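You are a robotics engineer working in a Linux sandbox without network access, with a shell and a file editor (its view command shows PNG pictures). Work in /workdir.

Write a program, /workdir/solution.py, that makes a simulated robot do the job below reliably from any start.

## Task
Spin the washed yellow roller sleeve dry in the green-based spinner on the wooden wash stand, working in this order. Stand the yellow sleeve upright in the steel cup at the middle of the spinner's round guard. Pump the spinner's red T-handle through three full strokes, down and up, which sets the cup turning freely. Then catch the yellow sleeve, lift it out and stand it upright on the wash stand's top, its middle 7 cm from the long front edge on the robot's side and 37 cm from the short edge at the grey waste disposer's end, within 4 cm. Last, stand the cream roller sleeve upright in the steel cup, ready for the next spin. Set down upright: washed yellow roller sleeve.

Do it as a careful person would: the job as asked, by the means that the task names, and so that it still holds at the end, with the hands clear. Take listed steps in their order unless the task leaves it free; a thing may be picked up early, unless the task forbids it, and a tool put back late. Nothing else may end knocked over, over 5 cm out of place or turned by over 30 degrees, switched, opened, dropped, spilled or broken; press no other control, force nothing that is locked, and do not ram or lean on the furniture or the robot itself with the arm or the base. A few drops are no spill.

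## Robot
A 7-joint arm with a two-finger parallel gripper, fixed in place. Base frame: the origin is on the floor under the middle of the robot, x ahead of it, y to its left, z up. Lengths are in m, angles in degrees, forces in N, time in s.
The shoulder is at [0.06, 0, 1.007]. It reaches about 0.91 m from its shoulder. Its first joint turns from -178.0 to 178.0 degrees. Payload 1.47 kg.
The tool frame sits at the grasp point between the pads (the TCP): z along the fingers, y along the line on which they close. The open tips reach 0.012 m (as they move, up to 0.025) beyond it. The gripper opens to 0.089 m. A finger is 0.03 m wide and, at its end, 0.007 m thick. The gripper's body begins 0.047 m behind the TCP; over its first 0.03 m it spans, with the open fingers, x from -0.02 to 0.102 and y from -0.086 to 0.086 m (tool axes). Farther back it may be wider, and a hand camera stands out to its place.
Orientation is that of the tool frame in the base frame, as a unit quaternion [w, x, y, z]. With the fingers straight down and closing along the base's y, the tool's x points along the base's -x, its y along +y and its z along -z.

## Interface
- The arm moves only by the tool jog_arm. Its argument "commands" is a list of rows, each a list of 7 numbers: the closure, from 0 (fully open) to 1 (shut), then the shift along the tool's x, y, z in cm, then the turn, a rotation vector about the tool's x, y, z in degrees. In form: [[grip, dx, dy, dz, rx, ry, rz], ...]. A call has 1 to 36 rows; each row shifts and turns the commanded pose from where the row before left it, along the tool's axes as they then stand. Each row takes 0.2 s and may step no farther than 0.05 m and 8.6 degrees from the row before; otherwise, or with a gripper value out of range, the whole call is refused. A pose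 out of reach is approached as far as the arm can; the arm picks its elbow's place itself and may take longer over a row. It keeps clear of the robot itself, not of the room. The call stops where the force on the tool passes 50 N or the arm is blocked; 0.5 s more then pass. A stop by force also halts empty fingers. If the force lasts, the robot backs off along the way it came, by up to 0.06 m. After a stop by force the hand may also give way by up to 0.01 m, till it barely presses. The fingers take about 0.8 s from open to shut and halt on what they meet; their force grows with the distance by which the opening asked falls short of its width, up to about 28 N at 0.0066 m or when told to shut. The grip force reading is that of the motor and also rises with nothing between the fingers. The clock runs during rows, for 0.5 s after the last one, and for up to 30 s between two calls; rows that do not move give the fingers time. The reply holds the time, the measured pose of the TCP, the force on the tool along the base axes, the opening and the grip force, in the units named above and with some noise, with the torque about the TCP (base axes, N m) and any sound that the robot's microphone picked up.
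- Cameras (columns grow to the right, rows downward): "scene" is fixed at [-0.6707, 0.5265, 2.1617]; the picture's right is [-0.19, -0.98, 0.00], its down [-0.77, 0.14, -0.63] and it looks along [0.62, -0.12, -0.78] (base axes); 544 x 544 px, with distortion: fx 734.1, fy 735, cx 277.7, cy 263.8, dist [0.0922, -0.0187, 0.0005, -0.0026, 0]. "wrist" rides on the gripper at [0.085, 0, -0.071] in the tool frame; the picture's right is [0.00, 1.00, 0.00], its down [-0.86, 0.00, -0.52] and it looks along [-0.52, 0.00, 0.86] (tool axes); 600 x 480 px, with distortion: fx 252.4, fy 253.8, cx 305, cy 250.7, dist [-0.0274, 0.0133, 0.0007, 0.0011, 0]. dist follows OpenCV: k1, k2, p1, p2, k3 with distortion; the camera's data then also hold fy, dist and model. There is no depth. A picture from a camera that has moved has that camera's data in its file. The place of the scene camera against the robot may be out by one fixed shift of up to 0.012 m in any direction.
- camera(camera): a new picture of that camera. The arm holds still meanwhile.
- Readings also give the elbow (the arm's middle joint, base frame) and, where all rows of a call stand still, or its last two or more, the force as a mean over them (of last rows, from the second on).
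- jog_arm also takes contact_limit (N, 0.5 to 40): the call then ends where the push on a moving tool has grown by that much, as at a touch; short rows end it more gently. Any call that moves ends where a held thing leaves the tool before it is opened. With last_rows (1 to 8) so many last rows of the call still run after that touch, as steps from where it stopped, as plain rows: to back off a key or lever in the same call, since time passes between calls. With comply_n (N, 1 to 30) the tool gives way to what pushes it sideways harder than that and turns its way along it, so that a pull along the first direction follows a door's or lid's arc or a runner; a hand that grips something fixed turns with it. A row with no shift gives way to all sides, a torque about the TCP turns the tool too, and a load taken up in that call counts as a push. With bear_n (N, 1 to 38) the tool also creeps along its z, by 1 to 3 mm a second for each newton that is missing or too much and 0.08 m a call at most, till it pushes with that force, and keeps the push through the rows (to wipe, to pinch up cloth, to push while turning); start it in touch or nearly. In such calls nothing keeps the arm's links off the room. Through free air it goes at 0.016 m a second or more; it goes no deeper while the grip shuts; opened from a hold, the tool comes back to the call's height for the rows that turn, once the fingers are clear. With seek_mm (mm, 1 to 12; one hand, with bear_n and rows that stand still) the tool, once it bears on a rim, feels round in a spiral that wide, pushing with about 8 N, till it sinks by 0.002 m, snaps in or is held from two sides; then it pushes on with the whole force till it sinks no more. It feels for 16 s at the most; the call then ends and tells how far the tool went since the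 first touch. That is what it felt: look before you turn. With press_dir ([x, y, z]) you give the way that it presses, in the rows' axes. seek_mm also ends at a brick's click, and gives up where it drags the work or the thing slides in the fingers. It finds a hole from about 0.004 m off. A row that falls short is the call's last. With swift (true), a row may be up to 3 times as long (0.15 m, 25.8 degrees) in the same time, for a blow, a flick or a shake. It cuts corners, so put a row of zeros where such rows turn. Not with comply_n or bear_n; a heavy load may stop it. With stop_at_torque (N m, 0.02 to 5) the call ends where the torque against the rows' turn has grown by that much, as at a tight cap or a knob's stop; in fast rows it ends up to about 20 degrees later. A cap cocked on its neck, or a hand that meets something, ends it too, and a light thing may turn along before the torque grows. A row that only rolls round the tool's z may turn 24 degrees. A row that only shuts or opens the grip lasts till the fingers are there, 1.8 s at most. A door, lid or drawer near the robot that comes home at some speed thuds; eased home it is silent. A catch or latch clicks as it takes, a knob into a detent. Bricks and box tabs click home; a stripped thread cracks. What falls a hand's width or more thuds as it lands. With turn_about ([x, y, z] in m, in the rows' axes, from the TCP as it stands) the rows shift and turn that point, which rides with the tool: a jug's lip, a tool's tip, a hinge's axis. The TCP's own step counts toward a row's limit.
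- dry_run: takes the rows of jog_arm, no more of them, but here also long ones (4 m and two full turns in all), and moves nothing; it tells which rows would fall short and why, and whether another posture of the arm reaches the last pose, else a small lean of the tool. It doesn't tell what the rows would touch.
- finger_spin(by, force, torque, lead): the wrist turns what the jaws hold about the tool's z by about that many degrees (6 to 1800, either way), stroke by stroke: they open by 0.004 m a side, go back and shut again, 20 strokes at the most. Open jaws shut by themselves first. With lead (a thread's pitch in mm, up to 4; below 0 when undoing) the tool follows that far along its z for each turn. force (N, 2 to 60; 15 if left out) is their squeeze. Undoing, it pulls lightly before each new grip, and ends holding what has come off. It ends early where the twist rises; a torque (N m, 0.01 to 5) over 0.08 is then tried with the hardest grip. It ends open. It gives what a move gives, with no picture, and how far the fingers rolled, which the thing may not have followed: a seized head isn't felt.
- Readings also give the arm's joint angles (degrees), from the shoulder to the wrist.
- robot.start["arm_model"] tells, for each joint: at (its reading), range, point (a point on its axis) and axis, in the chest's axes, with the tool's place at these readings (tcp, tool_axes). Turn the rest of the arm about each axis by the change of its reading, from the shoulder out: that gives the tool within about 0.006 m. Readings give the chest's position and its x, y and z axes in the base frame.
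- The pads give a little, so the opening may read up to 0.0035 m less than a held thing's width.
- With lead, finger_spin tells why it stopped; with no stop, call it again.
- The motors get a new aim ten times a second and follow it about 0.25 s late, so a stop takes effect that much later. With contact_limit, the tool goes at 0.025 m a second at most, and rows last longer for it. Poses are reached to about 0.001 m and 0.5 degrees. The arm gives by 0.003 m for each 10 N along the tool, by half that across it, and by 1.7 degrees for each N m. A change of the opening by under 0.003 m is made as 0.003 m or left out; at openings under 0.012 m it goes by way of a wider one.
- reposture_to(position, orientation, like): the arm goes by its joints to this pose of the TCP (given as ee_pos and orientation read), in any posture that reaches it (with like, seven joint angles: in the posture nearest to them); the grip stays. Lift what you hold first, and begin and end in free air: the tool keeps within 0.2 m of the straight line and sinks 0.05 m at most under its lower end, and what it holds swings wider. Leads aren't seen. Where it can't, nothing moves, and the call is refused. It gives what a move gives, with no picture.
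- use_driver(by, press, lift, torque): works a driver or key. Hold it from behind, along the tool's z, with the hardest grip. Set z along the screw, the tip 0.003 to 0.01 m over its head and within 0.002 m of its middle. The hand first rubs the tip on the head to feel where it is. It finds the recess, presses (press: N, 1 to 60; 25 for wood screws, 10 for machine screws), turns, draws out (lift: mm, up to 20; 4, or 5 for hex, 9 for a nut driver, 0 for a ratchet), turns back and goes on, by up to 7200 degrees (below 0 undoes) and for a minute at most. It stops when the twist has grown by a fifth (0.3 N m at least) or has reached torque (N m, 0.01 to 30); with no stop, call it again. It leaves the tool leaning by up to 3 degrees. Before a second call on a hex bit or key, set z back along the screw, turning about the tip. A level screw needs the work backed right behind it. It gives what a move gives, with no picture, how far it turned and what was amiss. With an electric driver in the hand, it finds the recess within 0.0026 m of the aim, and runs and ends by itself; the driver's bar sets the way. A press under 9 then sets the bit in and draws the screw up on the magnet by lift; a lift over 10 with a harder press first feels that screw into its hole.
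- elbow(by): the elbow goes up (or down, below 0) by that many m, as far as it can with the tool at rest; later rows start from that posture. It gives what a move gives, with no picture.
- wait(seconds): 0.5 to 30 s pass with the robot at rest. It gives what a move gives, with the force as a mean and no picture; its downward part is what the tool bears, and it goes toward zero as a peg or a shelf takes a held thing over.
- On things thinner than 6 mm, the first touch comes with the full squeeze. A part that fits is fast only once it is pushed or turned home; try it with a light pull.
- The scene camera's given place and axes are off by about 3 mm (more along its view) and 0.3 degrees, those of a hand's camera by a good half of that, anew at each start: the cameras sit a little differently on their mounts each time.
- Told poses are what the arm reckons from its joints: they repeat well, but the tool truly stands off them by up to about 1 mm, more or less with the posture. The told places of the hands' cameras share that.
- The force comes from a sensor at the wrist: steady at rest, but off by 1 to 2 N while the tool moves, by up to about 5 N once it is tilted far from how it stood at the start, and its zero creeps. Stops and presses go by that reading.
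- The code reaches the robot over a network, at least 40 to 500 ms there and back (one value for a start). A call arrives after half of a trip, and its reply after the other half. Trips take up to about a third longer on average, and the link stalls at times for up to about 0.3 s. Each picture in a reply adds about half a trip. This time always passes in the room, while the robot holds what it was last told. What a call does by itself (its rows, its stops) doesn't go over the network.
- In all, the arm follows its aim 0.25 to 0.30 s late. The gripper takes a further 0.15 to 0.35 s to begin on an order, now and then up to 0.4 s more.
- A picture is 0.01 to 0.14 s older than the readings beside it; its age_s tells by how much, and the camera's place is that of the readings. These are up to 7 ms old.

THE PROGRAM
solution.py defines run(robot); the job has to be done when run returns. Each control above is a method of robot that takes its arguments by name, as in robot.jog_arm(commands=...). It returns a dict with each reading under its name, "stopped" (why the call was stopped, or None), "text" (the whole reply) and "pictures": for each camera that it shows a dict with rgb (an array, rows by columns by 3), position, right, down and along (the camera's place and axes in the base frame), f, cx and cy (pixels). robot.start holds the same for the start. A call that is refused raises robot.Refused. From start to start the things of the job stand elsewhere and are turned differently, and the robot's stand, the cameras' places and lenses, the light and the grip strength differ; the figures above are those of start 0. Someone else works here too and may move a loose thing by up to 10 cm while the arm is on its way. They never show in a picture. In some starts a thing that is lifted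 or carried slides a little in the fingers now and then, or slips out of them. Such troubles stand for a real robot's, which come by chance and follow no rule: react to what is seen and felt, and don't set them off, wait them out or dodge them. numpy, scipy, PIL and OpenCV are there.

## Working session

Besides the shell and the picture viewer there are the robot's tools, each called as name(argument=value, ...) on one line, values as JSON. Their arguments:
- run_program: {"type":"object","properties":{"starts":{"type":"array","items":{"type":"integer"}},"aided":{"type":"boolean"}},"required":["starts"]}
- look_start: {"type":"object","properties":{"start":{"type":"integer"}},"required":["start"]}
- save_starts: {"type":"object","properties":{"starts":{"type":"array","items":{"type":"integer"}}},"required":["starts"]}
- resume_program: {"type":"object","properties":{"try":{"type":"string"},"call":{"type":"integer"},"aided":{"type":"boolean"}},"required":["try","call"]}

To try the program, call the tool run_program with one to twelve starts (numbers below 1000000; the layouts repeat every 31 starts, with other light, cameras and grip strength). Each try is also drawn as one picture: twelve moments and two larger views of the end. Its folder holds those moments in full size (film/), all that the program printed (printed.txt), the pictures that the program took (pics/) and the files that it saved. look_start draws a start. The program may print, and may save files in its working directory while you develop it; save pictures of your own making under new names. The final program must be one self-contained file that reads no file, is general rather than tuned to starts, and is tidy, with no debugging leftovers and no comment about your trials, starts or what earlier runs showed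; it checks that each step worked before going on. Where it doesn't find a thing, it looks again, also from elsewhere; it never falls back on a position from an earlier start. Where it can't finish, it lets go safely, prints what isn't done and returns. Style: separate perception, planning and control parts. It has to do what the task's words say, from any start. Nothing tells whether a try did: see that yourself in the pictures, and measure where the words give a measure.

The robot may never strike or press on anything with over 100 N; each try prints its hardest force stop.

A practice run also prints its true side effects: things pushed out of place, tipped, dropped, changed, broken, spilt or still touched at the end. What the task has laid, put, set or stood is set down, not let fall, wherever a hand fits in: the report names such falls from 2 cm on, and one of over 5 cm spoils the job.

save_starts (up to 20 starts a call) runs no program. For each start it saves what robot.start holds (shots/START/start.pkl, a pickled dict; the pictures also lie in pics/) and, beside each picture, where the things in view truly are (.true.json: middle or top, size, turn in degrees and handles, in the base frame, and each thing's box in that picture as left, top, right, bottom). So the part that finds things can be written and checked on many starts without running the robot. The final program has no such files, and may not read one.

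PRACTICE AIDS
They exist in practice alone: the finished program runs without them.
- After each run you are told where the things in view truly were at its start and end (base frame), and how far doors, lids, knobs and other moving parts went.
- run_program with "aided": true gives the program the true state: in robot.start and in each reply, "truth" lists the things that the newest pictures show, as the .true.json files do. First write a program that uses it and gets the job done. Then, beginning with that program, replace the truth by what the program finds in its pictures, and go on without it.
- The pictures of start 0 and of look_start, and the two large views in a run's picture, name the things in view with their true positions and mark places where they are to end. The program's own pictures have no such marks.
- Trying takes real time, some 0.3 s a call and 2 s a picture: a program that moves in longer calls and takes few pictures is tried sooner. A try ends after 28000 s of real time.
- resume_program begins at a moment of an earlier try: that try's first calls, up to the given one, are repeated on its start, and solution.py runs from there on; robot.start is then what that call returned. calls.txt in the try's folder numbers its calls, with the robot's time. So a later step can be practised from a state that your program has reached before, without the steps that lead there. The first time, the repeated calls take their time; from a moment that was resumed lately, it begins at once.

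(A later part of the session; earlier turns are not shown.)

```bash
cd /workdir/dev; cat pbase.py recs.py common.py pics.py; cat tplan.py
```

```text
import sys,time,pickle,glob,os
exec(open('src/a_head.py').read()+open('src/b1_picture.py').read()+open('src/b2_fit.py').read()+open('src/b3_models.py').read()+open('src/c_plan.py').read())
from recs import rec
from mont import mont
np.set_printoptions(precision=3,suppress=True,linewidth=190)
RUNS=sorted(os.path.basename(os.path.dirname(p)) for p in glob.glob('/workdir/runs/01[345]_*/rec.pkl'))
def crop(pic,cam,P,half,zoom,curves=()):
    c,_=pic.project(np.array(P,float),cam);x0,y0=np.round(c-half).astype(int)
    M=np.array([[zoom,0,-x0*zoom+(zoom-1)/2],[0,zoom,-y0*zoom+(zoom-1)/2]],float)
    im=cv2.warpAffine(pic.rgb[:,:,::-1].astype(np.uint8),M,(int(2*half*zoom),)*2,flags=cv2.INTER_CUBIC)
    for cu in curves:
        px,ins=pic.project(cu,cam)
        for p in px[ins]: cv2.circle(im,tuple(np.round((M@[*p,1])*16).astype(int)),16,(255,0,255),-1,cv2.LINE_AA,4)
    return im
def ring(c,r,z,n=40): a=np.arange(n)*2*np.pi/n;return vectors(c[0]+r*np.cos(a),c[1]+r*np.sin(a),z)

def toolof(d): w,x,y,z=d['orientation'];return pose(Rotation.from_quat([x,y,z,w]).as_matrix(),d['ee_pos'])
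def draw(pic,lines,zoom=2,box=None):
    im=cv2.resize(pic.rgb[:,:,::-1].astype(np.uint8),None,fx=zoom,fy=zoom,interpolation=cv2.INTER_CUBIC)
    for l in lines:
        if l.picture is not pic: continue
        m,_,n,v=l.pieces()
        for p,q in zip(m[v],n[v]): cv2.circle(im,tuple(np.round(((p+.5)*zoom-.5)*16).astype(int)),20,{'edge':(255,0,255),'ridge':(255,0,0)}.get(l.look,(0,255,255)),-1,cv2.LINE_AA,4)
    return im
import pickle,sys,cv2,numpy as np
from mont import mont
def rec(run):
    d=pickle.load(open(f'/workdir/runs/{run}/rec.pkl','rb'))
    for r in d['rec']: r['pic']['rgb']=cv2.imdecode(r['pic']['rgb'],1)
    return d
if __name__=='__main__':
    tag=sys.argv[1];sc=float(sys.argv[2]);cols=int(sys.argv[3]);ims=[]
    for run in sys.argv[4:]:
        for r in rec(run)['rec']:
            if any(r['tag'].startswith(t) for t in tag.split(',')):
                im=cv2.resize(r['pic']['rgb'][:,:,::-1],(int(600*sc),int(480*sc)),interpolation=cv2.INTER_AREA);cv2.putText(im,run+' '+r['tag'],(4,14),0,.45,(255,0,255),1);ims.append(im)
    cv2.imwrite('o.png',mont(ims,cols))
import json,pickle,numpy as np,cv2
def load(s):
    d=pickle.load(open(f'/workdir/shots/{s}/start.pkl','rb'))
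    th={}
    for c in ('scene','wrist'):
        for t in json.load(open(f'/workdir/shots/{s}/pics/000_{c}.true.json'))['things']:
            th[t['name']]=t
    if 'wash stand top' not in th and 'roller spinner cup' not in th: yawd=load(s%31)[1]['wash stand top']['yaw'] if 'wash stand top' in load(s%31)[1] else load(s%31)[1]['roller spinner cup']['yaw']
    else: yawd=th['wash stand top']['yaw'] if 'wash stand top' in th else th['roller spinner cup']['yaw']
    yaw=np.radians(yawd)
    R=np.array([[np.cos(yaw),-np.sin(yaw),0],[np.sin(yaw),np.cos(yaw),0],[0,0,1]])
    if 'wash stand top' in th: c=np.array(th['wash stand top']['top'])
    else: c=np.array(th['roller spinner plunger']['centre'])-R@[-0.1,-0.02,0.222]
    c=c.copy(); c[2]=0
    return d,th,R,c
def proj(p,P):
    P=np.asarray(P,float); q=P-p['position']
    x=q@p['right'];y=q@p['down'];z=q@p['along']
    x=x/z;y=y/z;r2=x*x+y*y;k1,k2,p1,p2,k3=p['dist']
    g=1+k1*r2+k2*r2*r2+k3*r2**3
    xd=x*g+2*p1*x*y+p2*(r2+2*x*x); yd=y*g+p1*(r2+2*y*y)+2*p2*x*y
    return np.stack([p['f']*xd+p['cx'],p['fy']*yd+p['cy']],-1)
def ray(p,uv):
    K=np.array([[p['f'],0,p['cx']],[0,p['fy'],p['cy']],[0,0,1]])
    n=cv2.undistortPoints(np.asarray(uv,float).reshape(-1,1,2),K,np.array(p['dist'],float)).reshape(-1,2)
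    d=n[:,:1]*p['right']+n[:,1:]*p['down']+p['along']
    return d/np.linalg.norm(d,axis=1,keepdims=True)
import sys,glob,cv2
from mont import mont
fs=sorted(glob.glob(sys.argv[1]+'/pics/*.png'))
sel=sys.argv[2].split(',') if len(sys.argv)>2 and sys.argv[2]!='all' else None
sc=float(sys.argv[3]) if len(sys.argv)>3 else 1
cols=int(sys.argv[4]) if len(sys.argv)>4 else 3
ims=[]
for k,f in enumerate(fs):
    n=f.split('/')[-1][:-4]
    if sel is None and k<2: continue
    if sel and n not in sel and str(int(n[:3])) not in sel: continue
    im=cv2.imread(f)
    if 'wrist' in n: im=im[::-1,::-1].copy()
    cv2.putText(im,n,(5,22),0,0.7,(0,255,255),2);ims.append(im)
cv2.imwrite('/workdir/dev/o.png',mont(ims,cols,sc))
import sys,time
exec(open('src/a_head.py').read()+open('src/c_plan.py').read())
from common import load
from kin import rot_of
np.set_printoptions(precision=3,suppress=True,linewidth=170)
for s in map(int,sys.argv[1:]):
    d,th,R,c=load(s);stand=pose(R,c);inv=np.linalg.inv(stand)
    ye,cr=[carry(inv,np.array(th[n]['centre']))[:2] for n in ('washed roller sleeve','roller sleeve')]
    arm=Arm(d);P=Planner(arm,stand);q=np.radians(d['joint angles']);T=inv@pose(rot_of(d['orientation']),d['ee_pos'])
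    print('start',s,'shoulder',carry(inv,arm.points[0]),'yellow',ye,'cream',cr)
    fix=FURNITURE+PLUNGER;Y,C,K,G=sleeve_solid(ye),sleeve_solid(cr),sleeve_solid(CUP,CUP_FLOOR_Z),sleeve_solid(GOAL)
    rng=P.random
    def rev(r): return r[0][:,::-1],r[1]
    for name,mk in (('in',lambda:[Stage(*table_routes(rng,ye,fix+[C]),fix+[C,Y]),Stage(*rev(cup_routes(rng,fix+[C])),fix+[C],GRIP)]),
                    ('pump',lambda:[Stage(*pump_routes(rng,FURNITURE+[C,K]),fix+[C,K])]),
                    ('out',lambda:[Stage(*cup_routes(rng,fix+[C]),fix+[C,K]),Stage(*rev(table_routes(rng,GOAL,fix+[C])),fix+[C],GRIP)]),
                    ('cream',lambda:[Stage(*table_routes(rng,cr,fix+[G]),fix+[C,G]),Stage(*rev(cup_routes(rng,fix+[G])),fix+[G],GRIP)])):
        t=time.time();st=mk();t1=time.time()
        try: steps=P.plan(q,T,st)
        except Unfinished: print('  ',name,'FAIL');continue
        t2=time.time()
        qq=q[None];g=1
        for (way,route),S in zip(steps,st):
          for x in way+list(route):
            qq,gg=P.follow(qq,T[None],x[None],S.solids);T=x;g=min(g,gg[0])
        q=qq[0]
        print('   %-5s t %.1f %4.1f vias %-6s rounds %2d grade %.2f cost %4.1f arm %.2f'%(name,t1-t,t2-t1,[len(w) for w,_ in steps],*P.info,g),np.array([S.merits.max() for S in st]),np.degrees(q).round())
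```

run_program(starts=[1,8])

```text
start 1: the program ran to its end; ended at 218 s after 131 calls; force stops 0; side effects: none; picture: runs/020_start1/film.png
truly, at the start (base frame, m): washed roller sleeve middle [0.376, 0.351, 1.014], turned 2.0 degrees; roller spinner cup top [0.318, 0.615, 0.952], turned -45.0 degrees; roller spinner plunger middle [0.424, 0.509, 1.122], slid to -0.0 (shut 0.0, open 0.08); wash stand top top [0.509, 0.453, 0.9], turned -45.0 degrees; roller sleeve middle [0.283, 0.429, 1.014], turned -60.0 degrees; water heater switch middle [0.404, 0.475, 1.415], turned to -7.0 degrees (shut -7.0, open 7.0); water heater thermostat middle [0.279, 0.59, 1.405], turned to 0.0 degrees (shut 0.0, open 160.0); waste disposer reset button middle [0.612, 0.265, 1.162], slid to -0.0 (shut 0.0, open 0.003)
truly, at the end (base frame, m): washed roller sleeve middle [0.439, 0.342, 1.014], turned -86.0 degrees; roller spinner plunger middle [0.424, 0.509, 1.122], slid to -0.0 (shut 0.0, open 0.08); wash stand top top [0.509, 0.453, 0.9], turned -45.0 degrees; roller sleeve middle [0.321, 0.615, 1.066], turned -77.0 degrees; water heater switch middle [0.404, 0.475, 1.415], turned to -7.0 degrees (shut -7.0, open 7.0); water heater thermostat middle [0.279, 0.59, 1.405], turned to 0.0 degrees (shut 0.0, open 160.0); waste disposer reset button middle [0.612, 0.265, 1.162], slid to -0.0 (shut 0.0, open 0.003); roller spinner spindle middle [0.318, 0.615, 0.97], turned to 7097.2 degrees (shut 0.0, open 360.0)
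truly, parts that move: roller spinner plunger slides from 0 (shut) to 80 (open) mm: -0 at the start, -0 to 80 on the way, -0 at the end; water heater switch turns from -7 (shut) to 7 (open) degrees: -7 at the start, -7 to -7 on the way, -7 at the end; water heater thermostat turns from 0 (shut) to 160 (open) degrees: 0 at the start, 0 to 0 on the way, 0 at the end; waste disposer reset button slides from 0 (shut) to 3 (open) mm: -0 at the start, -0 to -0 on the way, -0 at the end; water heater inlet valve turns from 90 (shut) to 0 (open) degrees: 90 at the start, 90 to 90 on the way, 90 at the end; roller spinner spindle turns from 0 (shut) to 360 (open) degrees: 0 at the start, -1 to 7098.4 on the way, 7097.2 at the end; waste disposer shaft turns from 0 (shut) to 360 (open) degrees: 0 at the start, 0 to 0 on the way, 0 at the end; waste disposer switch turns from -7 (shut) to 7 (open) degrees: -7 at the start, -7 to -7 on the way, -7 at the end
Done: the yellow sleeve is spun and stands on the wash stand, the cream one stands in the cup.

start 8: the program ran to its end; ended at 703 s after 551 calls; force stops 0; side effects: none; picture: runs/020_start8/film.png
truly, at the start (base frame, m): washed roller sleeve middle [0.376, -0.255, 1.014], turned 106.0 degrees; roller spinner plunger middle [0.509, -0.283, 1.122], slid to -0.0 (shut 0.0, open 0.08); wash stand top top [0.453, -0.368, 0.9], turned -135.0 degrees; roller sleeve middle [0.501, -0.088, 1.014], turned -92.0 degrees; water heater switch middle [0.475, -0.263, 1.415], turned to -7.0 degrees (shut -7.0, open 7.0); waste disposer reset button middle [0.265, -0.47, 1.162], slid to -0.0 (shut 0.0, open 0.003); water heater thermostat middle [0.59, -0.138, 1.405], turned to 0.0 degrees (shut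 0.0, open 160.0)
truly, at the end (base frame, m): washed roller sleeve middle [0.332, -0.29, 1.014], turned -110.0 degrees; roller spinner cup top [0.615, -0.177, 0.952], turned 38.0 degrees; roller spinner plunger middle [0.509, -0.283, 1.122], slid to -0.0 (shut 0.0, open 0.08); wash stand top top [0.453, -0.368, 0.9], turned -135.0 degrees; roller sleeve middle [0.615, -0.175, 1.066], turned -51.0 degrees; water heater thermostat middle [0.59, -0.138, 1.405], turned to 0.0 degrees (shut 0.0, open 160.0); water heater switch middle [0.475, -0.263, 1.415], turned to -7.0 degrees (shut -7.0, open 7.0)
truly, parts that move: roller spinner plunger slides from 0 (shut) to 80 (open) mm: -0 at the start, -0 to 80 on the way, -0 at the end; water heater switch turns from -7 (shut) to 7 (open) degrees: -7 at the start, -7 to -7 on the way, -7 at the end; waste disposer reset button slides from 0 (shut) to 3 (open) mm: -0 at the start, -0 to -0 on the way, -0 at the end; water heater thermostat turns from 0 (shut) to 160 (open) degrees: 0 at the start, 0 to 0 on the way, 0 at the end; water heater inlet valve turns from 90 (shut) to 0 (open) degrees: 90 at the start, 90 to 90 on the way, 90 at the end; roller spinner spindle turns from 0 (shut) to 360 (open) degrees: 0 at the start, 0 to 7373.3 on the way, 7373.3 at the end; waste disposer shaft turns from 0 (shut) to 360 (open) degrees: 0 at the start, 0 to 0 on the way, 0 at the end; waste disposer switch turns from -7 (shut) to 7 (open) degrees: -7 at the start, -7 to -7 on the way, -7 at the end
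Trying again: the sleeve did not go into the cup.
Done: the yellow sleeve is spun and stands on the wash stand, the cream one stands in the cup.
```

```bash
cd /workdir; cat runs/020_start1/log.txt | cut -c1-190
```

```text
   0.0 c0   > find_spinner
   0.0 c0     = find_stand [0.3199 0.6171 0.952 ] yaw -45.5 q 0.85
   0.0 c0     > face 1.9596
   4.3 c3     = find_stand [0.3208 0.6172 0.952 ] yaw -45.6 q 0.91
   4.3 c3     = fit_stand True [[21 24], [20 24]] cup(base) [0.3182 0.614  0.952 ] yaw -45.73 (0.1s)
   4.3 c3   > look_over
   4.3 c3     > view arr(7, 3) [0.3500, 0.6000]
   4.3 c3       = plan [1, 1.0000, 1.0424] vias [0] (0.2s)
   7.4 c5     = search_sleeve yellow pic2 True [0.5345, 0.1060, 1.0000] [-0.0215 -0.1623  0.9   ] (0.2s)
   7.4 c5     = search_sleeve cream pic2 True [0.5763, 0.2997, 0.9765] [-0.142 -0.175  0.9  ] (0.2s)
   7.4 c5   > measure_spinner
   7.4 c5     > view arr(9, 3) [0.2700, 0.3800]
   7.4 c5       = plan [1, 1.0000, 0.6662] vias [0] (0.3s)
  10.7 c7     > view arr(9, 3) [0.2700, 0.3800]
  10.7 c7       = plan [1, 1.0000, 0.2276] vias [0] (0.3s)
  13.2 c9     = fit_stand True [[161  96], [150  96]] cup(base) [0.3201 0.6164 0.952 ] yaw -45.11 (0.4s)
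  13.2 c9   > look_over
  13.2 c9     > view arr(7, 3) [0.3500, 0.6000]
  13.2 c9       = plan [1, 1.0000, 0.6397] vias [0] (0.3s)
  16.1 c11    = search_sleeve yellow pic5 True [0.5313, 0.1015, 1.0000] [-0.0212 -0.1666  0.9   ] (0.2s)
  16.1 c11    = search_sleeve cream pic5 True [0.5534, 0.2676, 0.9529] [-0.1422 -0.1781  0.9   ] (0.3s)
  16.1 c11  > put yellow [-0.25  -0.02   0.952]
  16.1 c11    = plan [1, 0.9674, 12.1521] vias [1, 0] (0.3s)
  16.1 c11    > transfer yellow [P[-0.2062 -0.2444  1.1999]]
  22.6 c13      > grip yellow P[-0.0083 -0.273   1.1249]
  22.6 c14            fit_sleeve yellow pic6 shift [-0.0001 -0.0023] share 0.89
  22.6 c14        = sight_sleeve yellow [-0.0212 -0.1689  0.9   ] base [0.3761 0.3493 0.9   ] (0.0s)
  25.3 c16            fit_sleeve yellow pic7 shift [-0.0008  0.0017] share 0.92
  25.3 c16        = sight_sleeve yellow [-0.022  -0.1672  0.9   ] base [0.3767 0.3511 0.9   ] (0.0s)
  31.3 c21        = follow pic9 ncc 0.76 slide 0.0 tilt 0.1 gap 0.0425 sq 3.3 (0.1s)
  31.3 c21      = bring aim [-0.022  -0.1672  0.93  ] foot [-0.0219 -0.166   0.9286] (0.1s)
  34.8 c23        = follow pic10 ncc 0.77 slide 0.0 tilt 0.1 gap 0.0425 sq 3.1 (0.1s)
  34.8 c23      = bring aim [-0.022  -0.1672  1.154 ] foot [-0.0231 -0.1672  1.1543] (0.1s)
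  38.6 c25        = follow pic11 ncc 0.75 slide 0.0 tilt 0.1 gap 0.0425 sq 4.1 (0.1s)
  38.6 c25      = bring aim [-0.2847 -0.1672  1.154 ] foot [-0.2836 -0.1676  1.1523] (0.1s)
  41.0 c27        = follow pic12 ncc 0.74 slide 0.0 tilt -0.1 gap 0.0425 sq 3.5 (0.1s)
  41.0 c27      = bring aim [-0.2847 -0.1672  1.0625] foot [-0.2835 -0.1677  1.0625] (0.2s)
  43.8 c29        = follow pic13 ncc 0.72 slide 0.0 tilt 0.1 gap 0.0425 sq 3.8 (0.1s)
  43.8 c29      = bring aim [-0.2456 -0.0462  1.0625] foot [-0.2463 -0.0442  1.0632] (0.1s)
  45.7 c31        = follow pic14 ncc 0.75 slide 0.0 tilt -0.0 gap 0.0425 sq 3.7 (0.1s)
  45.7 c31      = bring aim [-0.25  -0.02   1.038] foot [-0.2496 -0.0214  1.0375] (0.1s)
  45.7 c31      > set_down P[-0.25  -0.02   0.952]
  45.7 c31        > feel_for_cup P[-0.25  -0.02   0.952]
  49.7 c35            jog 8 stop: stopped in row 6: the force on the tool changed by as much as was asked; the commanded pose now lies on the row's line, as far along as the tool got F [ 0.6
  52.6 c37          = follow pic15 ncc 0.76 slide 0.0 tilt 0.1 gap 0.0425 sq 3.4 (0.1s)
  56.1 c41            jog 8 stop: None F [ 0.5 -1.  -1.1] z 1.2099 []
  58.4 c41        > lower 0.9520
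  58.4 c42            jog 19 stop: stopped in row 18: the force on the tool changed by as much as was asked; the commanded pose now lies on the row's line, as far along as the tool got F [ 0
  62.6 c42        = lower True foot [-0.2468 -0.0228  0.952 ] (0.0s)
  62.6 c42      > release P[-0.2312 -0.1321  1.1814]
  67.1 c44    > look_over
  67.1 c44      > view arr(7, 3) [0.3500, 0.6000]
  67.1 c44        = plan [1, 1.0000, 1.9181] vias [0] (0.3s)
  70.5 c46      = search_sleeve yellow pic16 True [0.3958, 0.3860, 0.9831] [-0.2486 -0.015   0.952 ] (0.2s)
  70.5 c46      = search_sleeve cream pic16 True [0.5286, 0.2870, 0.9882] [-0.1428 -0.1761  0.9   ] (0.2s)
  70.5 c46  > pump
  70.5 c46    = plan [1, 0.9207, 7.8133] vias [1] (0.3s)
  84.6 c50    > stroke 1.1622 0
  84.6 c51        jog 9 stop: None F [-1.6 -3.4 21.4] z 1.1033 []
  87.0 c52        jog 5 stop: None F [-3.5 -4.7 26.2] z 1.0837 ['heard: thud']
  88.7 c53        jog 2 stop: None F [-4.  -5.5 30.2] z 1.0834 []
  91.7 c55      = handle_is_up pic17 True [[0.0021], 24, 18] (0.0s)
  91.7 c55    = stroke 0.0282 (0.0s)
  92.9 c56    > stroke 1.1622 0.0282
  92.9 c57        jog 11 stop: None F [-2.9 -6.8 31.4] z 1.0837 ['heard: thud']
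  95.8 c58        jog 2 stop: None F [-3.6 -7.3 35.6] z 1.0837 []
  98.8 c60      = handle_is_up pic18 True [[0.0022], 24, 20] (0.0s)
  98.8 c60    = stroke 0.0337 (0.0s)
 100.0 c61    > stroke 1.1622 0.0337
 100.0 c62        jog 11 stop: None F [-3.7 -7.5 36.6] z 1.0836 ['heard: thud']
 102.9 c63        jog 2 stop: None F [-4.4 -8.2 41. ] z 1.0835 []
 106.0 c65      = handle_is_up pic19 True [[0.0026], 24, 20] (0.0s)
 106.0 c65    = stroke 0.0390 (0.0s)
 110.7 c67    > look_over
 110.7 c67      > view arr(7, 3) [0.3500, 0.6000]
 110.7 c67        = plan [1, 1.0000, 1.1740] vias [0] (0.2s)
 114.0 c69      = search_sleeve yellow pic20 True [0.3262, 0.1439, 0.9322] [-0.2504 -0.0242  0.952 ] (0.2s)
 114.0 c69      = search_sleeve cream pic20 True [0.4576, 0.2682, 0.9176] [-0.1436 -0.1785  0.9   ] (0.2s)
 114.0 c69  > put yellow [ 0.03 -0.13  0.9 ]
 114.0 c69    = plan [1, 0.9842, 10.4116] vias [0, 0] (0.6s)
 114.0 c69    > transfer yellow []
 121.5 c70      > grip yellow P[-0.2745 -0.1023  1.2116]
 121.5 c71            fit_sleeve yellow pic21 shift [ 0.0003 -0.0008] share 0.65
 121.5 c71        = sight_sleeve yellow [-0.2501 -0.025   0.952 ] base [0.3165 0.613  0.952 ] (0.0s)
 123.9 c73            fit_sleeve yellow pic22 shift [0.0006 0.0006] share 1.00
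 123.9 c73        = sight_sleeve yellow [-0.2495 -0.0244  0.952 ] base [0.3173 0.613  0.952 ] (0.0s)
 125.2 c75          jog 4 stop: stopped in row 4: the held thing left the tool; the commanded pose is now the measured one F [-0.8 -0.8 -0.8] z 1.1467 []
 128.4 c76          jog 4 stop: stopped in row 4: the held thing left the tool; the commanded pose is now the measured one F [-0.7 -0.7 -0.7] z 1.1471 []
 133.8 c80        = follow pic24 ncc 0.75 slide 0.4 tilt -0.2 gap 0.0422 sq 3.1 (0.1s)
 133.8 c80      = bring aim [-0.2495 -0.0244  0.982 ] foot [-0.2484 -0.0248  0.9819] (0.1s)
 136.0 c82        = follow pic25 ncc 0.76 slide 0.5 tilt -0.0 gap 0.0422 sq 3.1 (0.1s)
 136.0 c82      = bring aim [-0.2495 -0.0244  1.038 ] foot [-0.2496 -0.0245  1.038 ] (0.1s)
 138.0 c84        = follow pic26 ncc 0.76 slide 0.5 tilt -0.1 gap 0.0422 sq 3.1 (0.1s)
 138.0 c84      = bring aim [-0.2587 -0.0552  1.0625] foot [-0.2582 -0.0553  1.0629] (0.1s)
 140.8 c86        = follow pic27 ncc 0.74 slide 0.4 tilt -0.2 gap 0.0422 sq 2.6 (0.1s)
 140.8 c86      = bring aim [-0.2353 -0.1879  1.0625] foot [-0.2362 -0.1885  1.0613] (0.2s)
 143.1 c88        = follow pic28 ncc 0.73 slide 0.4 tilt -0.2 gap 0.0422 sq 3.0 (0.1s)
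 143.1 c88      = bring aim [-0.2353 -0.1879  1.154 ] foot [-0.2355 -0.1867  1.1538] (0.2s)
 147.1 c90        = follow pic29 ncc 0.73 slide 0.5 tilt -0.1 gap 0.0422 sq 2.8 (0.1s)
 147.1 c90      = bring aim [ 0.03  -0.13   1.154] foot [ 0.0311 -0.1309  1.1547] (0.2s)
 147.1 c90      > set_down P[ 0.03 -0.13  0.9 ]
 150.7 c92          = follow pic30 ncc 0.69 slide 0.4 tilt -0.3 gap 0.0422 sq 2.9 (0.2s)
 150.7 c92        = bring aim [ 0.03 -0.13  0.92] foot [ 0.0289 -0.1301  0.9198] (0.2s)
 150.7 c92        > lower 0.9000
 150.7 c93            jog 10 stop: stopped in row 9: the force on the tool changed by as much as was asked; the commanded pose now lies on the row's line, as far along as the tool got F [-0.
 153.5 c93        = lower True foot [ 0.0292 -0.1296  0.8996] (0.0s)
 153.5 c93      > release P[ 0.02   -0.2175  1.1167]
 157.8 c95    > look_over
 157.8 c95      > view arr(7, 3) [0.3500, 0.6000]
 157.8 c95        = plan [1, 1.0000, 2.3718] vias [0] (0.3s)
 164.0 c97      = search_sleeve yellow pic31 True [0.4300, 0.1364, 0.9765] [ 0.0281 -0.1285  0.9   ] (0.2s)
 164.0 c97      = search_sleeve cream pic31 True [0.4738, 0.2283, 0.8941] [-0.1433 -0.1775  0.9   ] (0.2s)
 164.0 c97  > put cream [-0.25  -0.02   0.952]
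 164.0 c97    = plan [1, 0.9990, 9.8489] vias [1, 0] (0.7s)
 164.0 c97    > transfer cream [P[-0.0168 -0.3075  1.2587]]
 173.3 c99      > grip cream P[-0.1258 -0.2768  1.1359]
 173.3 c100           fit_sleeve cream pic32 shift [ 0.001  -0.0032] share 0.88
 173.3 c100       = sight_sleeve cream [-0.1423 -0.1808  0.9   ] base [0.2822 0.4267 0.9   ] (0.0s)
 176.0 c102           fit_sleeve cream pic33 shift [-0.0011  0.0022] share 0.96
 176.0 c102       = sight_sleeve cream [-0.1434 -0.1785  0.9   ] base [0.283 0.429 0.9  ] (0.0s)
 177.3 c104         jog 4 stop: stopped in row 4: the held thing left the tool; the commanded pose is now the measured one F [ 0.4 -1.  -0.4] z 1.0948 []
 183.4 c108       = follow pic35 ncc 0.85 slide -0.0 tilt 0.1 gap 0.0425 sq 2.1 (0.1s)
 183.4 c108     = bring aim [-0.1434 -0.1785  0.93  ] foot [-0.1438 -0.1782  0.929 ] (0.2s)
 186.2 c110       = follow pic36 ncc 0.85 slide 0.0 tilt 0.3 gap 0.0425 sq 2.3 (0.1s)
 186.2 c110     = bring aim [-0.1434 -0.1785  1.0625] foot [-0.1439 -0.1786  1.0632] (0.1s)
 189.0 c112       = follow pic37 ncc 0.84 slide 0.0 tilt 0.2 gap 0.0425 sq 2.6 (0.1s)
 189.0 c112     = bring aim [-0.192  -0.1184  1.154 ] foot [-0.1911 -0.1182  1.1538] (0.2s)
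 191.4 c114       = follow pic38 ncc 0.85 slide 0.0 tilt 0.2 gap 0.0425 sq 2.1 (0.1s)
 191.4 c114     = bring aim [-0.192  -0.1184  1.0625] foot [-0.1927 -0.1183  1.0623] (0.1s)
 193.8 c116       = follow pic39 ncc 0.85 slide 0.1 tilt 0.2 gap 0.0425 sq 2.6 (0.1s)
 193.8 c116     = bring aim [-0.2514 -0.0493  1.0625] foot [-0.2518 -0.0495  1.0627] (0.2s)
 195.7 c118       = follow pic40 ncc 0.84 slide 0.0 tilt 0.2 gap 0.0425 sq 2.1 (0.1s)
 195.7 c118     = bring aim [-0.25  -0.02   1.038] foot [-0.2507 -0.0203  1.0382] (0.1s)
 195.7 c118     > set_down P[-0.25  -0.02   0.952]
 195.7 c118       > feel_for_cup P[-0.25  -0.02   0.952]
 197.5 c120           jog 8 stop: stopped in row 6: the force on the tool changed by as much as was asked; the commanded pose now lies on the row's line, as far along as the tool got F [-0.2
 200.4 c122         = follow pic41 ncc 0.84 slide 0.2 tilt 0.1 gap 0.0425 sq 2.1 (0.1s)
 203.9 c126           jog 8 stop: None F [-0.1 -1.4 -0.8] z 1.2086 []
 206.2 c126       > lower 0.9520
 206.2 c127           jog 19 stop: stopped in row 18: the force on the tool changed by as much as was asked; the commanded pose now lies on the row's line, as far along as the tool got F [ 0
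 210.3 c127       = lower True foot [-0.2483 -0.022   0.9521] (0.0s)
 210.3 c127     > release P[-0.2542 -0.1055  1.2083]
 214.8 c129   > look_over
 214.8 c129     > view arr(7, 3) [0.3500, 0.6000]
 214.8 c129       = plan [1, 1.0000, 1.6022] vias [0] (0.3s)
 217.8 c131     = search_sleeve yellow pic42 True [0.4381, 0.2202, 0.9882] [ 0.0287 -0.128   0.9   ] (0.2s)
 217.8 c131     = search_sleeve cream pic42 True [0.3511, 0.2319, 0.9153] [-0.2498 -0.0152  0.952 ] (0.2s)
 217.8 c131 > put yellow [ 0.03 -0.13  0.9 ]
 217.8 c131 cpu 14
```

View /workdir/runs/020_start1/film.png

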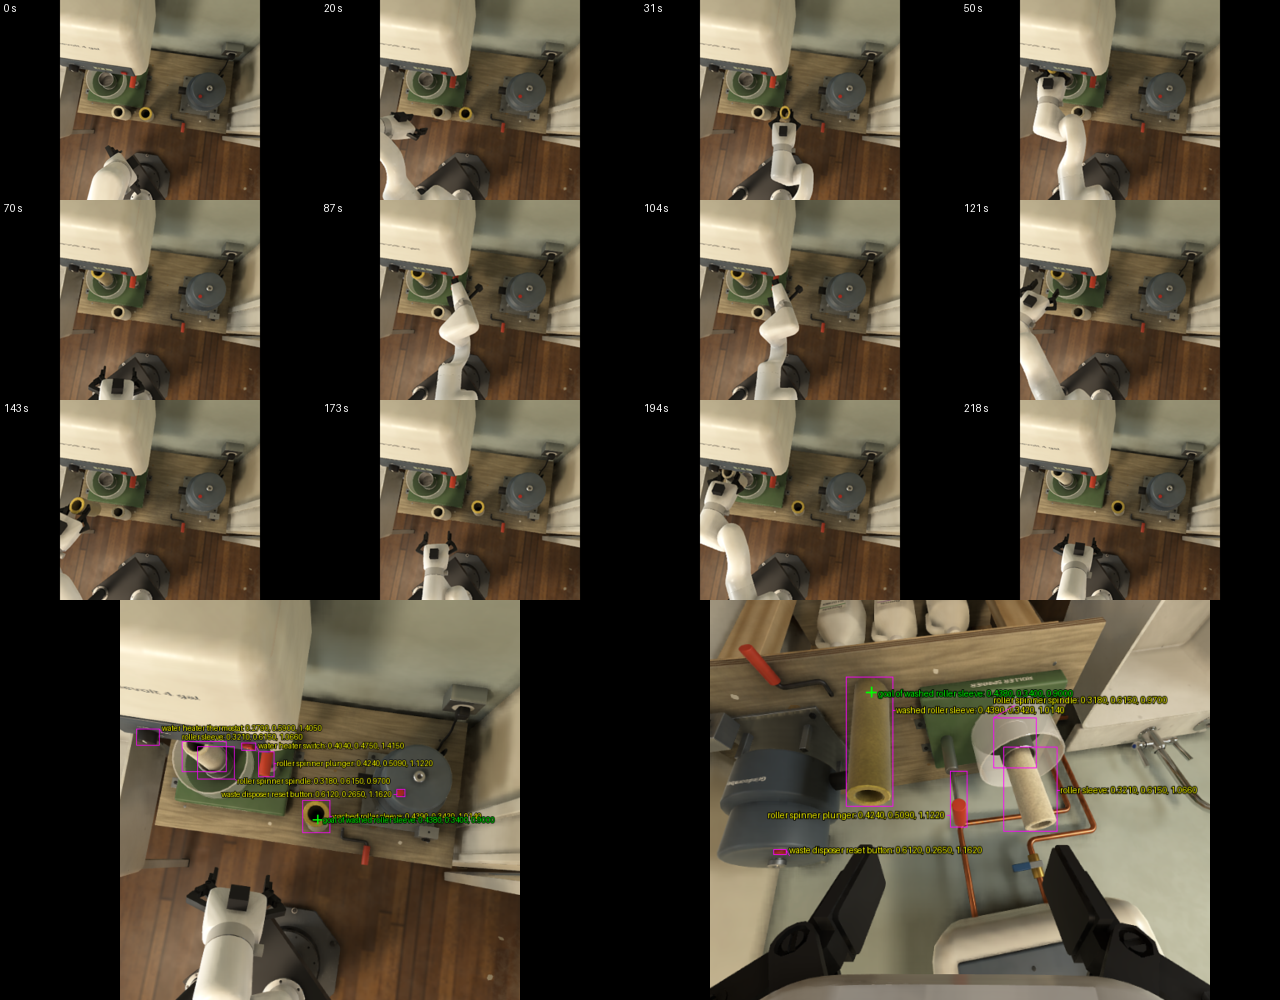

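```bash
cd /workdir; ls -l --time-style=full-iso runs/020_start*/{solution.py,log.txt,film.png} solution.py; cat runs/020_start8/log.txt | sed 's/: the force on the tool changed.*got F/ F/' | cut -c1-150 | awk 'NR<75 || NR>200' | grep -v "plan \[" | grep -v "> view" | head -220
```

```text
-rw-r--r-- 1 agent agent 1064317 1970-01-01 00:00:00.000000000 +0000 runs/020_start1/film.png
-rw-r--r-- 1 agent agent   11479 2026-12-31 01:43:15.499939460 +0000 runs/020_start1/log.txt
-rw-r--r-- 1 agent agent   73369 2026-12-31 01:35:06.193768635 +0000 runs/020_start1/solution.py
-rw-r--r-- 1 agent agent 1131769 1970-01-01 00:00:00.000000000 +0000 runs/020_start8/film.png
-rw-r--r-- 1 agent agent   35986 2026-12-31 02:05:58.116004601 +0000 runs/020_start8/log.txt
-rw-r--r-- 1 agent agent   73369 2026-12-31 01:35:06.134108116 +0000 runs/020_start8/solution.py
-rw-r--r-- 1 agent agent   73369 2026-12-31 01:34:30.751914373 +0000 solution.py
   0.0 c0   > find_spinner
   0.0 c0     = find_stand [ 0.6104 -0.1775  0.952 ] yaw -134.3 q 0.93
   0.0 c0     > face 2.3663
   2.8 c3     = find_stand [ 0.6102 -0.1752  0.952 ] yaw -134.1 q 1.01
   2.8 c3     = fit_stand True [[48 24], [36 24]] cup(base) [ 0.6147 -0.1775  0.952 ] yaw -135.25 (0.1s)
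   2.8 c3   > look_over
   6.1 c5     = search_sleeve yellow pic2 True [0.4664, 0.1406, 0.9647] [-0.0246 -0.1341  0.9   ] (0.2s)
   6.1 c5     = search_sleeve cream pic2 True [0.4626, 0.2544, 0.9647] [-0.2303 -0.1643  0.9   ] (0.2s)
   6.1 c5   > measure_spinner
  14.2 c9     = fit_stand True [[178  96], [162  96]] cup(base) [ 0.615  -0.1759  0.952 ] yaw -134.84 (0.4s)
  14.2 c9   > look_over
  17.4 c11    = search_sleeve yellow pic5 True [0.4086, 0.1250, 0.8706] [-0.0262 -0.1342  0.9   ] (0.2s)
  17.4 c11    = search_sleeve cream pic5 True [0.5353, 0.2138, 0.9529] [-0.232  -0.1641  0.9   ] (0.2s)
  17.4 c11  > put yellow [-0.25  -0.02   0.952]
  17.4 c11    > transfer yellow []
  24.7 c12      > grip yellow P[-0.1069 -0.1972  1.1714]
  24.7 c13            fit_sleeve yellow pic6 shift [ 0.0012 -0.0005] share 0.97
  24.7 c13        = sight_sleeve yellow [-0.025  -0.1348  0.9   ] base [ 0.375  -0.2545  0.9   ] (0.0s)
  27.7 c15            fit_sleeve yellow pic7 shift [0.    0.001] share 0.92
  27.7 c15        = sight_sleeve yellow [-0.025  -0.1338  0.9   ] base [ 0.3757 -0.2552  0.9   ] (0.0s)
  33.8 c20        = follow pic9 ncc 0.67 slide 0.0 tilt 0.0 gap 0.0433 sq 4.1 (0.1s)
  33.8 c20      = bring aim [-0.025  -0.1338  0.93  ] foot [-0.024  -0.1347  0.9284] (0.1s)
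  37.5 c22        = follow pic10 ncc 0.69 slide 0.0 tilt 0.1 gap 0.0433 sq 4.4 (0.1s)
  37.5 c22      = bring aim [-0.025  -0.1338  1.154 ] foot [-0.0247 -0.1334  1.1544] (0.1s)
  41.8 c24        = follow pic11 ncc 0.66 slide 0.0 tilt -0.1 gap 0.0433 sq 4.3 (0.1s)
  41.8 c24      = bring aim [-0.3283 -0.1597  1.154 ] foot [-0.3285 -0.161   1.1535] (0.2s)
  44.2 c26        = follow pic12 ncc 0.64 slide 0.0 tilt -0.2 gap 0.0433 sq 4.0 (0.1s)
  44.2 c26      = bring aim [-0.3283 -0.1597  1.0625] foot [-0.3279 -0.1606  1.0626] (0.1s)
  47.1 c28        = follow pic13 ncc 0.64 slide -0.0 tilt -0.2 gap 0.0433 sq 4.4 (0.1s)
  47.1 c28      = bring aim [-0.2602 -0.0427  1.0625] foot [-0.2611 -0.0416  1.0636] (0.1s)
  49.2 c30        = follow pic14 ncc 0.64 slide -0.0 tilt -0.2 gap 0.0433 sq 3.9 (0.1s)
  49.2 c30      = bring aim [-0.25  -0.02   1.038] foot [-0.25   -0.0187  1.0375] (0.1s)
  49.2 c30      > set_down P[-0.25  -0.02   0.952]
  49.2 c30        > feel_for_cup P[-0.25  -0.02   0.952]
  53.2 c34            jog 8 stop: None F [ 0.8  0.1 -0.4] z 1.2096 []
  55.5 c34        > lower 0.9520
  55.5 c35            jog 19 stop: stopped in row 18 F [0.6 0.1 0.7] z 1.1478 []
  59.7 c35        = lower True foot [-0.25   -0.0192  0.9516] (0.0s)
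  59.7 c35      > release P[-0.2923 -0.1141  1.226 ]
  64.5 c37    > look_over
  67.4 c39      = search_sleeve yellow pic15 True [0.3730, 0.3606, 0.9831] [-0.2498 -0.0187  0.952 ] (0.2s)
  67.4 c39      = search_sleeve cream pic15 True [0.4656, 0.3152, 0.8706] [-0.232  -0.1638  0.9   ] (0.2s)
  67.4 c39  > pump
  80.1 c43    > stroke 1.1632 0
  80.1 c44        jog 9 stop: None F [-4.5  0.4 24.8] z 1.1048 []
  82.6 c45        jog 5 stop: None F [-7.1  1.6 30.9] z 1.0852 ['heard: thud']
  84.3 c46        jog 2 stop: None F [-7.8  1.9 32.9] z 1.0824 []
  87.3 c48      = handle_is_up pic16 True [[0.0002], 24, 20] (0.0s)
  87.3 c48    = stroke 0.0268 (0.0s)
  88.7 c49    > stroke 1.1632 0.0268
  88.7 c50        jog 11 stop: None F [-7.7  1.9 32.4] z 1.0826 ['heard: thud']
  93.5 c52      = handle_is_up pic17 True [[-0.0001], 24, 20] (0.0s)
  93.5 c52    = stroke 0.0262 (0.0s)
  94.8 c53    > stroke 1.1632 0.0262
  94.8 c54        jog 11 stop: None F [-7.5  0.9 31.7] z 1.0827 ['heard: thud']
  98.0 c55        jog 2 stop: None F [-9.   1.4 36.8] z 1.0825 []
 101.0 c57      = handle_is_up pic18 True [[0.0001], 24, 20] (0.0s)
 101.0 c57    = stroke 0.0295 (0.0s)
 105.7 c59    > look_over
 111.9 c62      = search_sleeve yellow pic19 True [0.4777, 0.1619, 0.9322] [-0.2489 -0.0222  0.952 ] (0.2s)
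 421.9 c318           jog 8 stop: stopped in row 6 F [ 0.7  0.4 -0.2] z 1.2473 []
 424.9 c320         = follow pic76 ncc 0.62 slide -26.4 tilt -0.5 gap 0.0429 sq 2.4 (0.1s)
 426.4 c322           jog 8 stop: stopped in row 6 F [0.9 0.4 0.1] z 1.2459 []
 429.2 c324         = follow pic77 ncc 0.62 slide -25.6 tilt -0.6 gap 0.0429 sq 2.1 (0.1s)
 432.9 c328           jog 8 stop: stopped in row 5 F [ 0.7  0.3 -0.1] z 1.2462 []
 435.7 c330         = follow pic78 ncc 0.60 slide -25.3 tilt -0.6 gap 0.0429 sq 2.6 (0.1s)
 439.7 c334           jog 8 stop: stopped in row 6 F [ 0.5  0.6 -0.4] z 1.2444 []
 442.6 c336         = follow pic79 ncc 0.58 slide -24.8 tilt -0.7 gap 0.0429 sq 2.2 (0.1s)
 447.1 c340           jog 8 stop: stopped in row 6 F [0.6 0.1 0.2] z 1.2453 []
 449.9 c342         = follow pic80 ncc 0.59 slide -24.5 tilt -0.8 gap 0.0429 sq 2.4 (0.1s)
 454.0 c346           jog 8 stop: stopped in row 6 F [ 0.1  0.2 -0.6] z 1.2441 []
 457.0 c348         = follow pic81 ncc 0.57 slide -24.2 tilt -0.9 gap 0.0429 sq 2.0 (0.1s)
 461.0 c352           jog 8 stop: stopped in row 7 F [ 0.8  0.3 -0.2] z 1.2437 []
 464.1 c354         = follow pic82 ncc 0.58 slide -23.2 tilt -1.1 gap 0.0429 sq 2.2 (0.1s)
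 467.8 c358           jog 8 stop: stopped in row 5 F [ 0.7  0.3 -0.1] z 1.2429 []
 470.5 c360         = follow pic83 ncc 0.57 slide -22.6 tilt -1.2 gap 0.0429 sq 2.8 (0.1s)
 474.2 c364           jog 8 stop: stopped in row 5 F [ 0.6  0.6 -0.3] z 1.2432 []
 477.0 c366         = follow pic84 ncc 0.55 slide -22.2 tilt -1.2 gap 0.0429 sq 2.0 (0.1s)
 481.1 c370           jog 8 stop: stopped in row 6 F [ 0.5  0.3 -0.2] z 1.2417 []
 483.9 c372         = follow pic85 ncc 0.55 slide -21.9 tilt -1.3 gap 0.0429 sq 2.3 (0.1s)
 488.0 c376           jog 8 stop: stopped in row 6 F [ 0.6  0.1 -0.7] z 1.2419 []
 490.9 c378         = follow pic86 ncc 0.57 slide -21.3 tilt -1.3 gap 0.0429 sq 1.5 (0.1s)
 494.9 c382           jog 8 stop: stopped in row 6 F [0.3 0.5 0. ] z 1.2407 []
 498.0 c384         = follow pic87 ncc 0.55 slide -20.8 tilt -1.4 gap 0.0429 sq 1.9 (0.1s)
 502.0 c388           jog 8 stop: stopped in row 6 F [0.3 0.6 0.2] z 1.2405 []
 505.1 c390         = follow pic88 ncc 0.56 slide -20.2 tilt -1.0 gap 0.0429 sq 2.1 (0.1s)
 506.5 c392           jog 8 stop: stopped in row 5 F [ 0.4  0.3 -0.3] z 1.2401 []
 509.3 c394         = follow pic89 ncc 0.54 slide -19.7 tilt -1.2 gap 0.0429 sq 2.1 (0.1s)
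 511.8 c397           jog 8 stop: stopped in row 5 F [ 0.5  0.6 -0.2] z 1.2398 []
 514.5 c399         = follow pic90 ncc 0.52 slide -19.3 tilt -1.1 gap 0.0429 sq 2.3 (0.1s)
 516.4 c401           jog 8 stop: stopped in row 6 F [ 0.5  0.3 -0.1] z 1.2391 []
 519.3 c403         = follow pic91 ncc 0.54 slide -18.9 tilt -1.3 gap 0.0429 sq 2.3 (0.1s)
 523.4 c407           jog 8 stop: stopped in row 6 F [ 0.6  0.4 -0.3] z 1.2395 []
 526.3 c409         = follow pic92 ncc 0.53 slide -18.5 tilt -1.5 gap 0.0429 sq 2.6 (0.1s)
 530.4 c413           jog 8 stop: stopped in row 6 F [ 0.7  0.2 -0.1] z 1.2381 []
 533.4 c415         = follow pic93 ncc 0.52 slide -18.1 tilt -1.2 gap 0.0429 sq 2.0 (0.1s)
 535.3 c417           jog 8 stop: stopped in row 7 F [ 0.4  0.3 -0.1] z 1.2374 []
 538.4 c419         = follow pic94 ncc 0.53 slide -17.3 tilt -1.1 gap 0.0429 sq 1.6 (0.1s)
 542.4 c423           jog 8 stop: stopped in row 6 F [ 0.5  0.6 -0.5] z 1.2378 []
 545.4 c425         = follow pic95 ncc 0.52 slide -17.1 tilt -1.0 gap 0.0429 sq 2.4 (0.1s)
 548.0 c428           jog 8 stop: stopped in row 6 F [ 0.4  0.6 -0.4] z 1.2369 []
 550.9 c430         = follow pic96 ncc 0.52 slide -16.3 tilt -1.1 gap 0.0429 sq 2.2 (0.1s)
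 552.3 c432           jog 8 stop: stopped in row 5 F [ 0.7  0.2 -0.2] z 1.2364 []
 555.1 c434         = follow pic97 ncc 0.51 slide -15.6 tilt -1.1 gap 0.0429 sq 2.3 (0.1s)
 558.1 c437           jog 8 stop: stopped in row 6 F [0.6 0.3 0.2] z 1.2352 []
 561.0 c439         = follow pic98 ncc 0.50 slide -15.4 tilt -1.1 gap 0.0429 sq 2.1 (0.1s)
 562.8 c441           jog 8 stop: stopped in row 6 F [ 0.6  0.3 -0.1] z 1.2357 []
 565.8 c443         = follow pic99 ncc 0.51 slide -14.8 tilt -0.9 gap 0.0429 sq 2.4 (0.1s)
 569.8 c447           jog 8 stop: stopped in row 7 F [ 0.7  0.3 -0.2] z 1.234 []
 572.9 c449         = follow pic100 ncc 0.51 slide -14.1 tilt -1.2 gap 0.0429 sq 1.3 (0.1s)
 576.6 c453           jog 8 stop: stopped in row 5 F [ 0.9  0.3 -0.4] z 1.2335 []
 579.4 c455         = follow pic101 ncc 0.48 slide -13.2 tilt -1.1 gap 0.0429 sq 2.1 (0.1s)
 583.0 c459           jog 8 stop: stopped in row 5 F [0.5 0.3 0.3] z 1.2336 []
 585.8 c461         = follow pic102 ncc 0.49 slide -12.8 tilt -1.1 gap 0.0429 sq 2.2 (0.1s)
 589.9 c465           jog 8 stop: stopped in row 6 F [ 0.7 -0.1 -0.1] z 1.2324 []
 592.9 c467         = follow pic103 ncc 0.48 slide -12.1 tilt -0.8 gap 0.0429 sq 1.9 (0.1s)
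 597.0 c471           jog 8 stop: stopped in row 6 F [ 0.6  0.5 -0.1] z 1.2321 []
 599.9 c473         = follow pic104 ncc 0.49 slide -11.3 tilt -0.8 gap 0.0429 sq 1.8 (0.1s)
 604.0 c477           jog 8 stop: stopped in row 6 F [ 0.5  0.4 -0.3] z 1.2309 []
 606.9 c479         = follow pic105 ncc 0.47 slide -10.3 tilt -1.3 gap 0.0429 sq 2.2 (0.1s)
 610.9 c483           jog 8 stop: stopped in row 5 F [ 0.9 -0.1  0.5] z 1.2308 []
 613.7 c485         = follow pic106 ncc 0.47 slide -9.6 tilt -1.3 gap 0.0429 sq 2.7 (0.1s)
 617.9 c489           jog 8 stop: stopped in row 7 F [0.2 0.1 0.6] z 1.2293 []
 621.0 c491         = follow pic107 ncc 0.48 slide -8.8 tilt -0.9 gap 0.0429 sq 2.3 (0.1s)
 625.1 c495           jog 8 stop: stopped in row 6 F [0.8 0.4 0.4] z 1.2289 []
 628.0 c497         = follow pic108 ncc 0.47 slide -7.7 tilt -0.8 gap 0.0429 sq 2.5 (0.1s)
 631.7 c501           jog 8 stop: stopped in row 5 F [0.6 0.1 0.2] z 1.2282 []
 634.5 c503         = follow pic109 ncc 0.45 slide -7.1 tilt -0.8 gap 0.0429 sq 1.9 (0.1s)
 634.5 c503       ! feel_for_cup Setback('the sleeve did not go into the cup')
 634.5 c503     ! set_down Setback('the sleeve did not go into the cup')
 634.5 c503     > put_back [P[-0.25  -0.02   1.038], P[-0.2544 -0.0401  1.0625], P[-0.3884 -0.0871  1.0625], P[-0.2324 -0.1638  1.0625]] P[-0.2324 -0.
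 636.3 c505         = follow pic110 ncc 0.46 slide -7.2 tilt -0.8 gap 0.0429 sq 1.8 (0.1s)
 636.3 c505       = bring aim [-0.25  -0.02   1.038] foot [-0.2512 -0.021   1.0375] (0.2s)
 638.4 c507         = follow pic111 ncc 0.45 slide -7.2 tilt -1.2 gap 0.0429 sq 2.2 (0.1s)
 638.4 c507       = bring aim [-0.2544 -0.0401  1.0625] foot [-0.254  -0.0403  1.0627] (0.1s)
 641.2 c509         = follow pic112 ncc 0.46 slide -7.2 tilt -0.9 gap 0.0429 sq 2.2 (0.1s)
 641.2 c509       = bring aim [-0.3884 -0.0871  1.0625] foot [-0.3874 -0.0865  1.0619] (0.2s)
 644.5 c511         = follow pic113 ncc 0.46 slide -7.2 tilt -1.6 gap 0.0429 sq 2.5 (0.1s)
 644.5 c511       = bring aim [-0.2324 -0.1638  1.0625] foot [-0.2334 -0.1653  1.0625] (0.1s)
 644.5 c511       > set_down P[-0.2324 -0.1638  0.9   ]
 647.3 c513           = follow pic114 ncc 0.50 slide -13.7 tilt -0.5 gap 0.0425 sq 2.0 (0.1s)
 648.8 c515           = follow pic115 ncc 0.48 slide -13.7 tilt -0.7 gap 0.0429 sq 2.6 (0.1s)
 648.8 c515         = bring aim [-0.2324 -0.1638  0.92  ] foot [-0.2325 -0.1646  0.9204] (0.3s)
 648.8 c515         > lower 0.9000
 648.8 c516             jog 10 stop: stopped in row 5 F [0.5 0.3 0.2] z 1.1177 []
 650.8 c517           = follow pic116 ncc 0.48 slide -13.2 tilt -0.4 gap 0.0429 sq 1.9 (0.1s)
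 650.8 c518             jog 8 stop: stopped in row 3 F [0.4 0.3 0.2] z 1.1175 []
 652.3 c519           = follow pic117 ncc 0.49 slide -13.1 tilt -0.3 gap 0.0429 sq 1.9 (0.1s)
 652.3 c520             jog 8 stop: stopped in row 3 F [0.3 0.2 0.2] z 1.1174 []
 653.8 c521           = follow pic118 ncc 0.49 slide -12.8 tilt -0.5 gap 0.0429 sq 1.7 (0.1s)
 653.8 c521         = lower True foot [-0.2319 -0.164   0.9083] (0.4s)
 653.8 c521       > release P[-0.2919 -0.2456  1.1623]
 658.9 c523   ! transfer Setback('the sleeve did not go into the cup')
 658.9 c523   > look_over
 661.6 c525     = search_sleeve yellow pic119 True [0.4831, 0.2782, 0.9412] [ 0.03   -0.1391  0.9   ] (0.2s)
 661.6 c525     = search_sleeve cream pic119 True [0.4584, 0.2659, 0.9294] [-0.2472 -0.1849  0.9   ] (0.2s)
 661.6 c525   > transfer cream []
 665.6 c526     > grip cream P[-0.3224 -0.2711  1.1515]
 665.6 c527           fit_sleeve cream pic120 shift [-0.0012 -0.0014] share 0.90
 665.6 c527       = sight_sleeve cream [-0.2485 -0.1863  0.9   ] base [ 0.496  -0.0597  0.9   ] (0.0s)
 668.6 c529           fit_sleeve cream pic121 shift [0.0012 0.0012] share 0.92
 668.6 c529       = sight_sleeve cream [-0.2473 -0.1851  0.9   ] base [ 0.496  -0.0614  0.9   ] (0.0s)
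 674.4 c534       = follow pic123 ncc 0.84 slide 0.0 tilt 0.1 gap 0.0429 sq 2.0 (0.1s)
 674.4 c534     = bring aim [-0.2473 -0.1851  0.93  ] foot [-0.247  -0.1844  0.93  ] (0.2s)
 677.3 c536       = follow pic124 ncc 0.86 slide 0.0 tilt 0.1 gap 0.0429 sq 2.4 (0.1s)
 677.3 c536     = bring aim [-0.2473 -0.1851  1.0625] foot [-0.2466 -0.1853  1.0624] (0.1s)
 680.5 c538       = follow pic125 ncc 0.83 slide 0.0 tilt 0.1 gap 0.0429 sq 2.1 (0.1s)
 680.5 c538     = bring aim [-0.2538 -0.1448  1.0625] foot [-0.2546 -0.1447  1.0628] (0.1s)
 683.0 c540       = follow pic126 ncc 0.81 slide 0.0 tilt 0.2 gap 0.0429 sq 1.8 (0.1s)
 683.0 c540     = bring aim [-0.2536 -0.049   1.0625] foot [-0.2533 -0.0487  1.0623] (0.1s)
 685.1 c542       = follow pic127 ncc 0.82 slide 0.0 tilt 0.1 gap 0.0429 sq 1.7 (0.1s)
 685.1 c542     = bring aim [-0.25  -0.02   1.038] foot [-0.2505 -0.0206  1.0375] (0.1s)
 685.1 c542     > set_down P[-0.25  -0.02   0.952]
 685.1 c542       > feel_for_cup P[-0.25  -0.02   0.952]
 689.1 c546           jog 8 stop: None F [0.7 0.7 0. ] z 1.208 []
 691.4 c546       > lower 0.9520
 691.4 c547           jog 19 stop: stopped in row 17 F [0.3 0.4 1.1] z 1.1466 []
 695.5 c547       = lower True foot [-0.2503 -0.0205  0.952 ] (0.0s)
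 695.5 c547     > release P[-0.2615 -0.1124  1.2043]
 700.3 c549   > look_over
 703.1 c551     = search_sleeve yellow pic128 True [0.4026, 0.2177, 0.9294] [ 0.0287 -0.1407  0.9   ] (0.2s)
 703.1 c551     = search_sleeve cream pic128 True [0.3912, 0.3000, 0.9831] [-0.2509 -0.0225  0.952 ] (0.2s)
 703.1 c551 > put yellow [ 0.03 -0.13  0.9 ]
 703.1 c551 cpu 29
```

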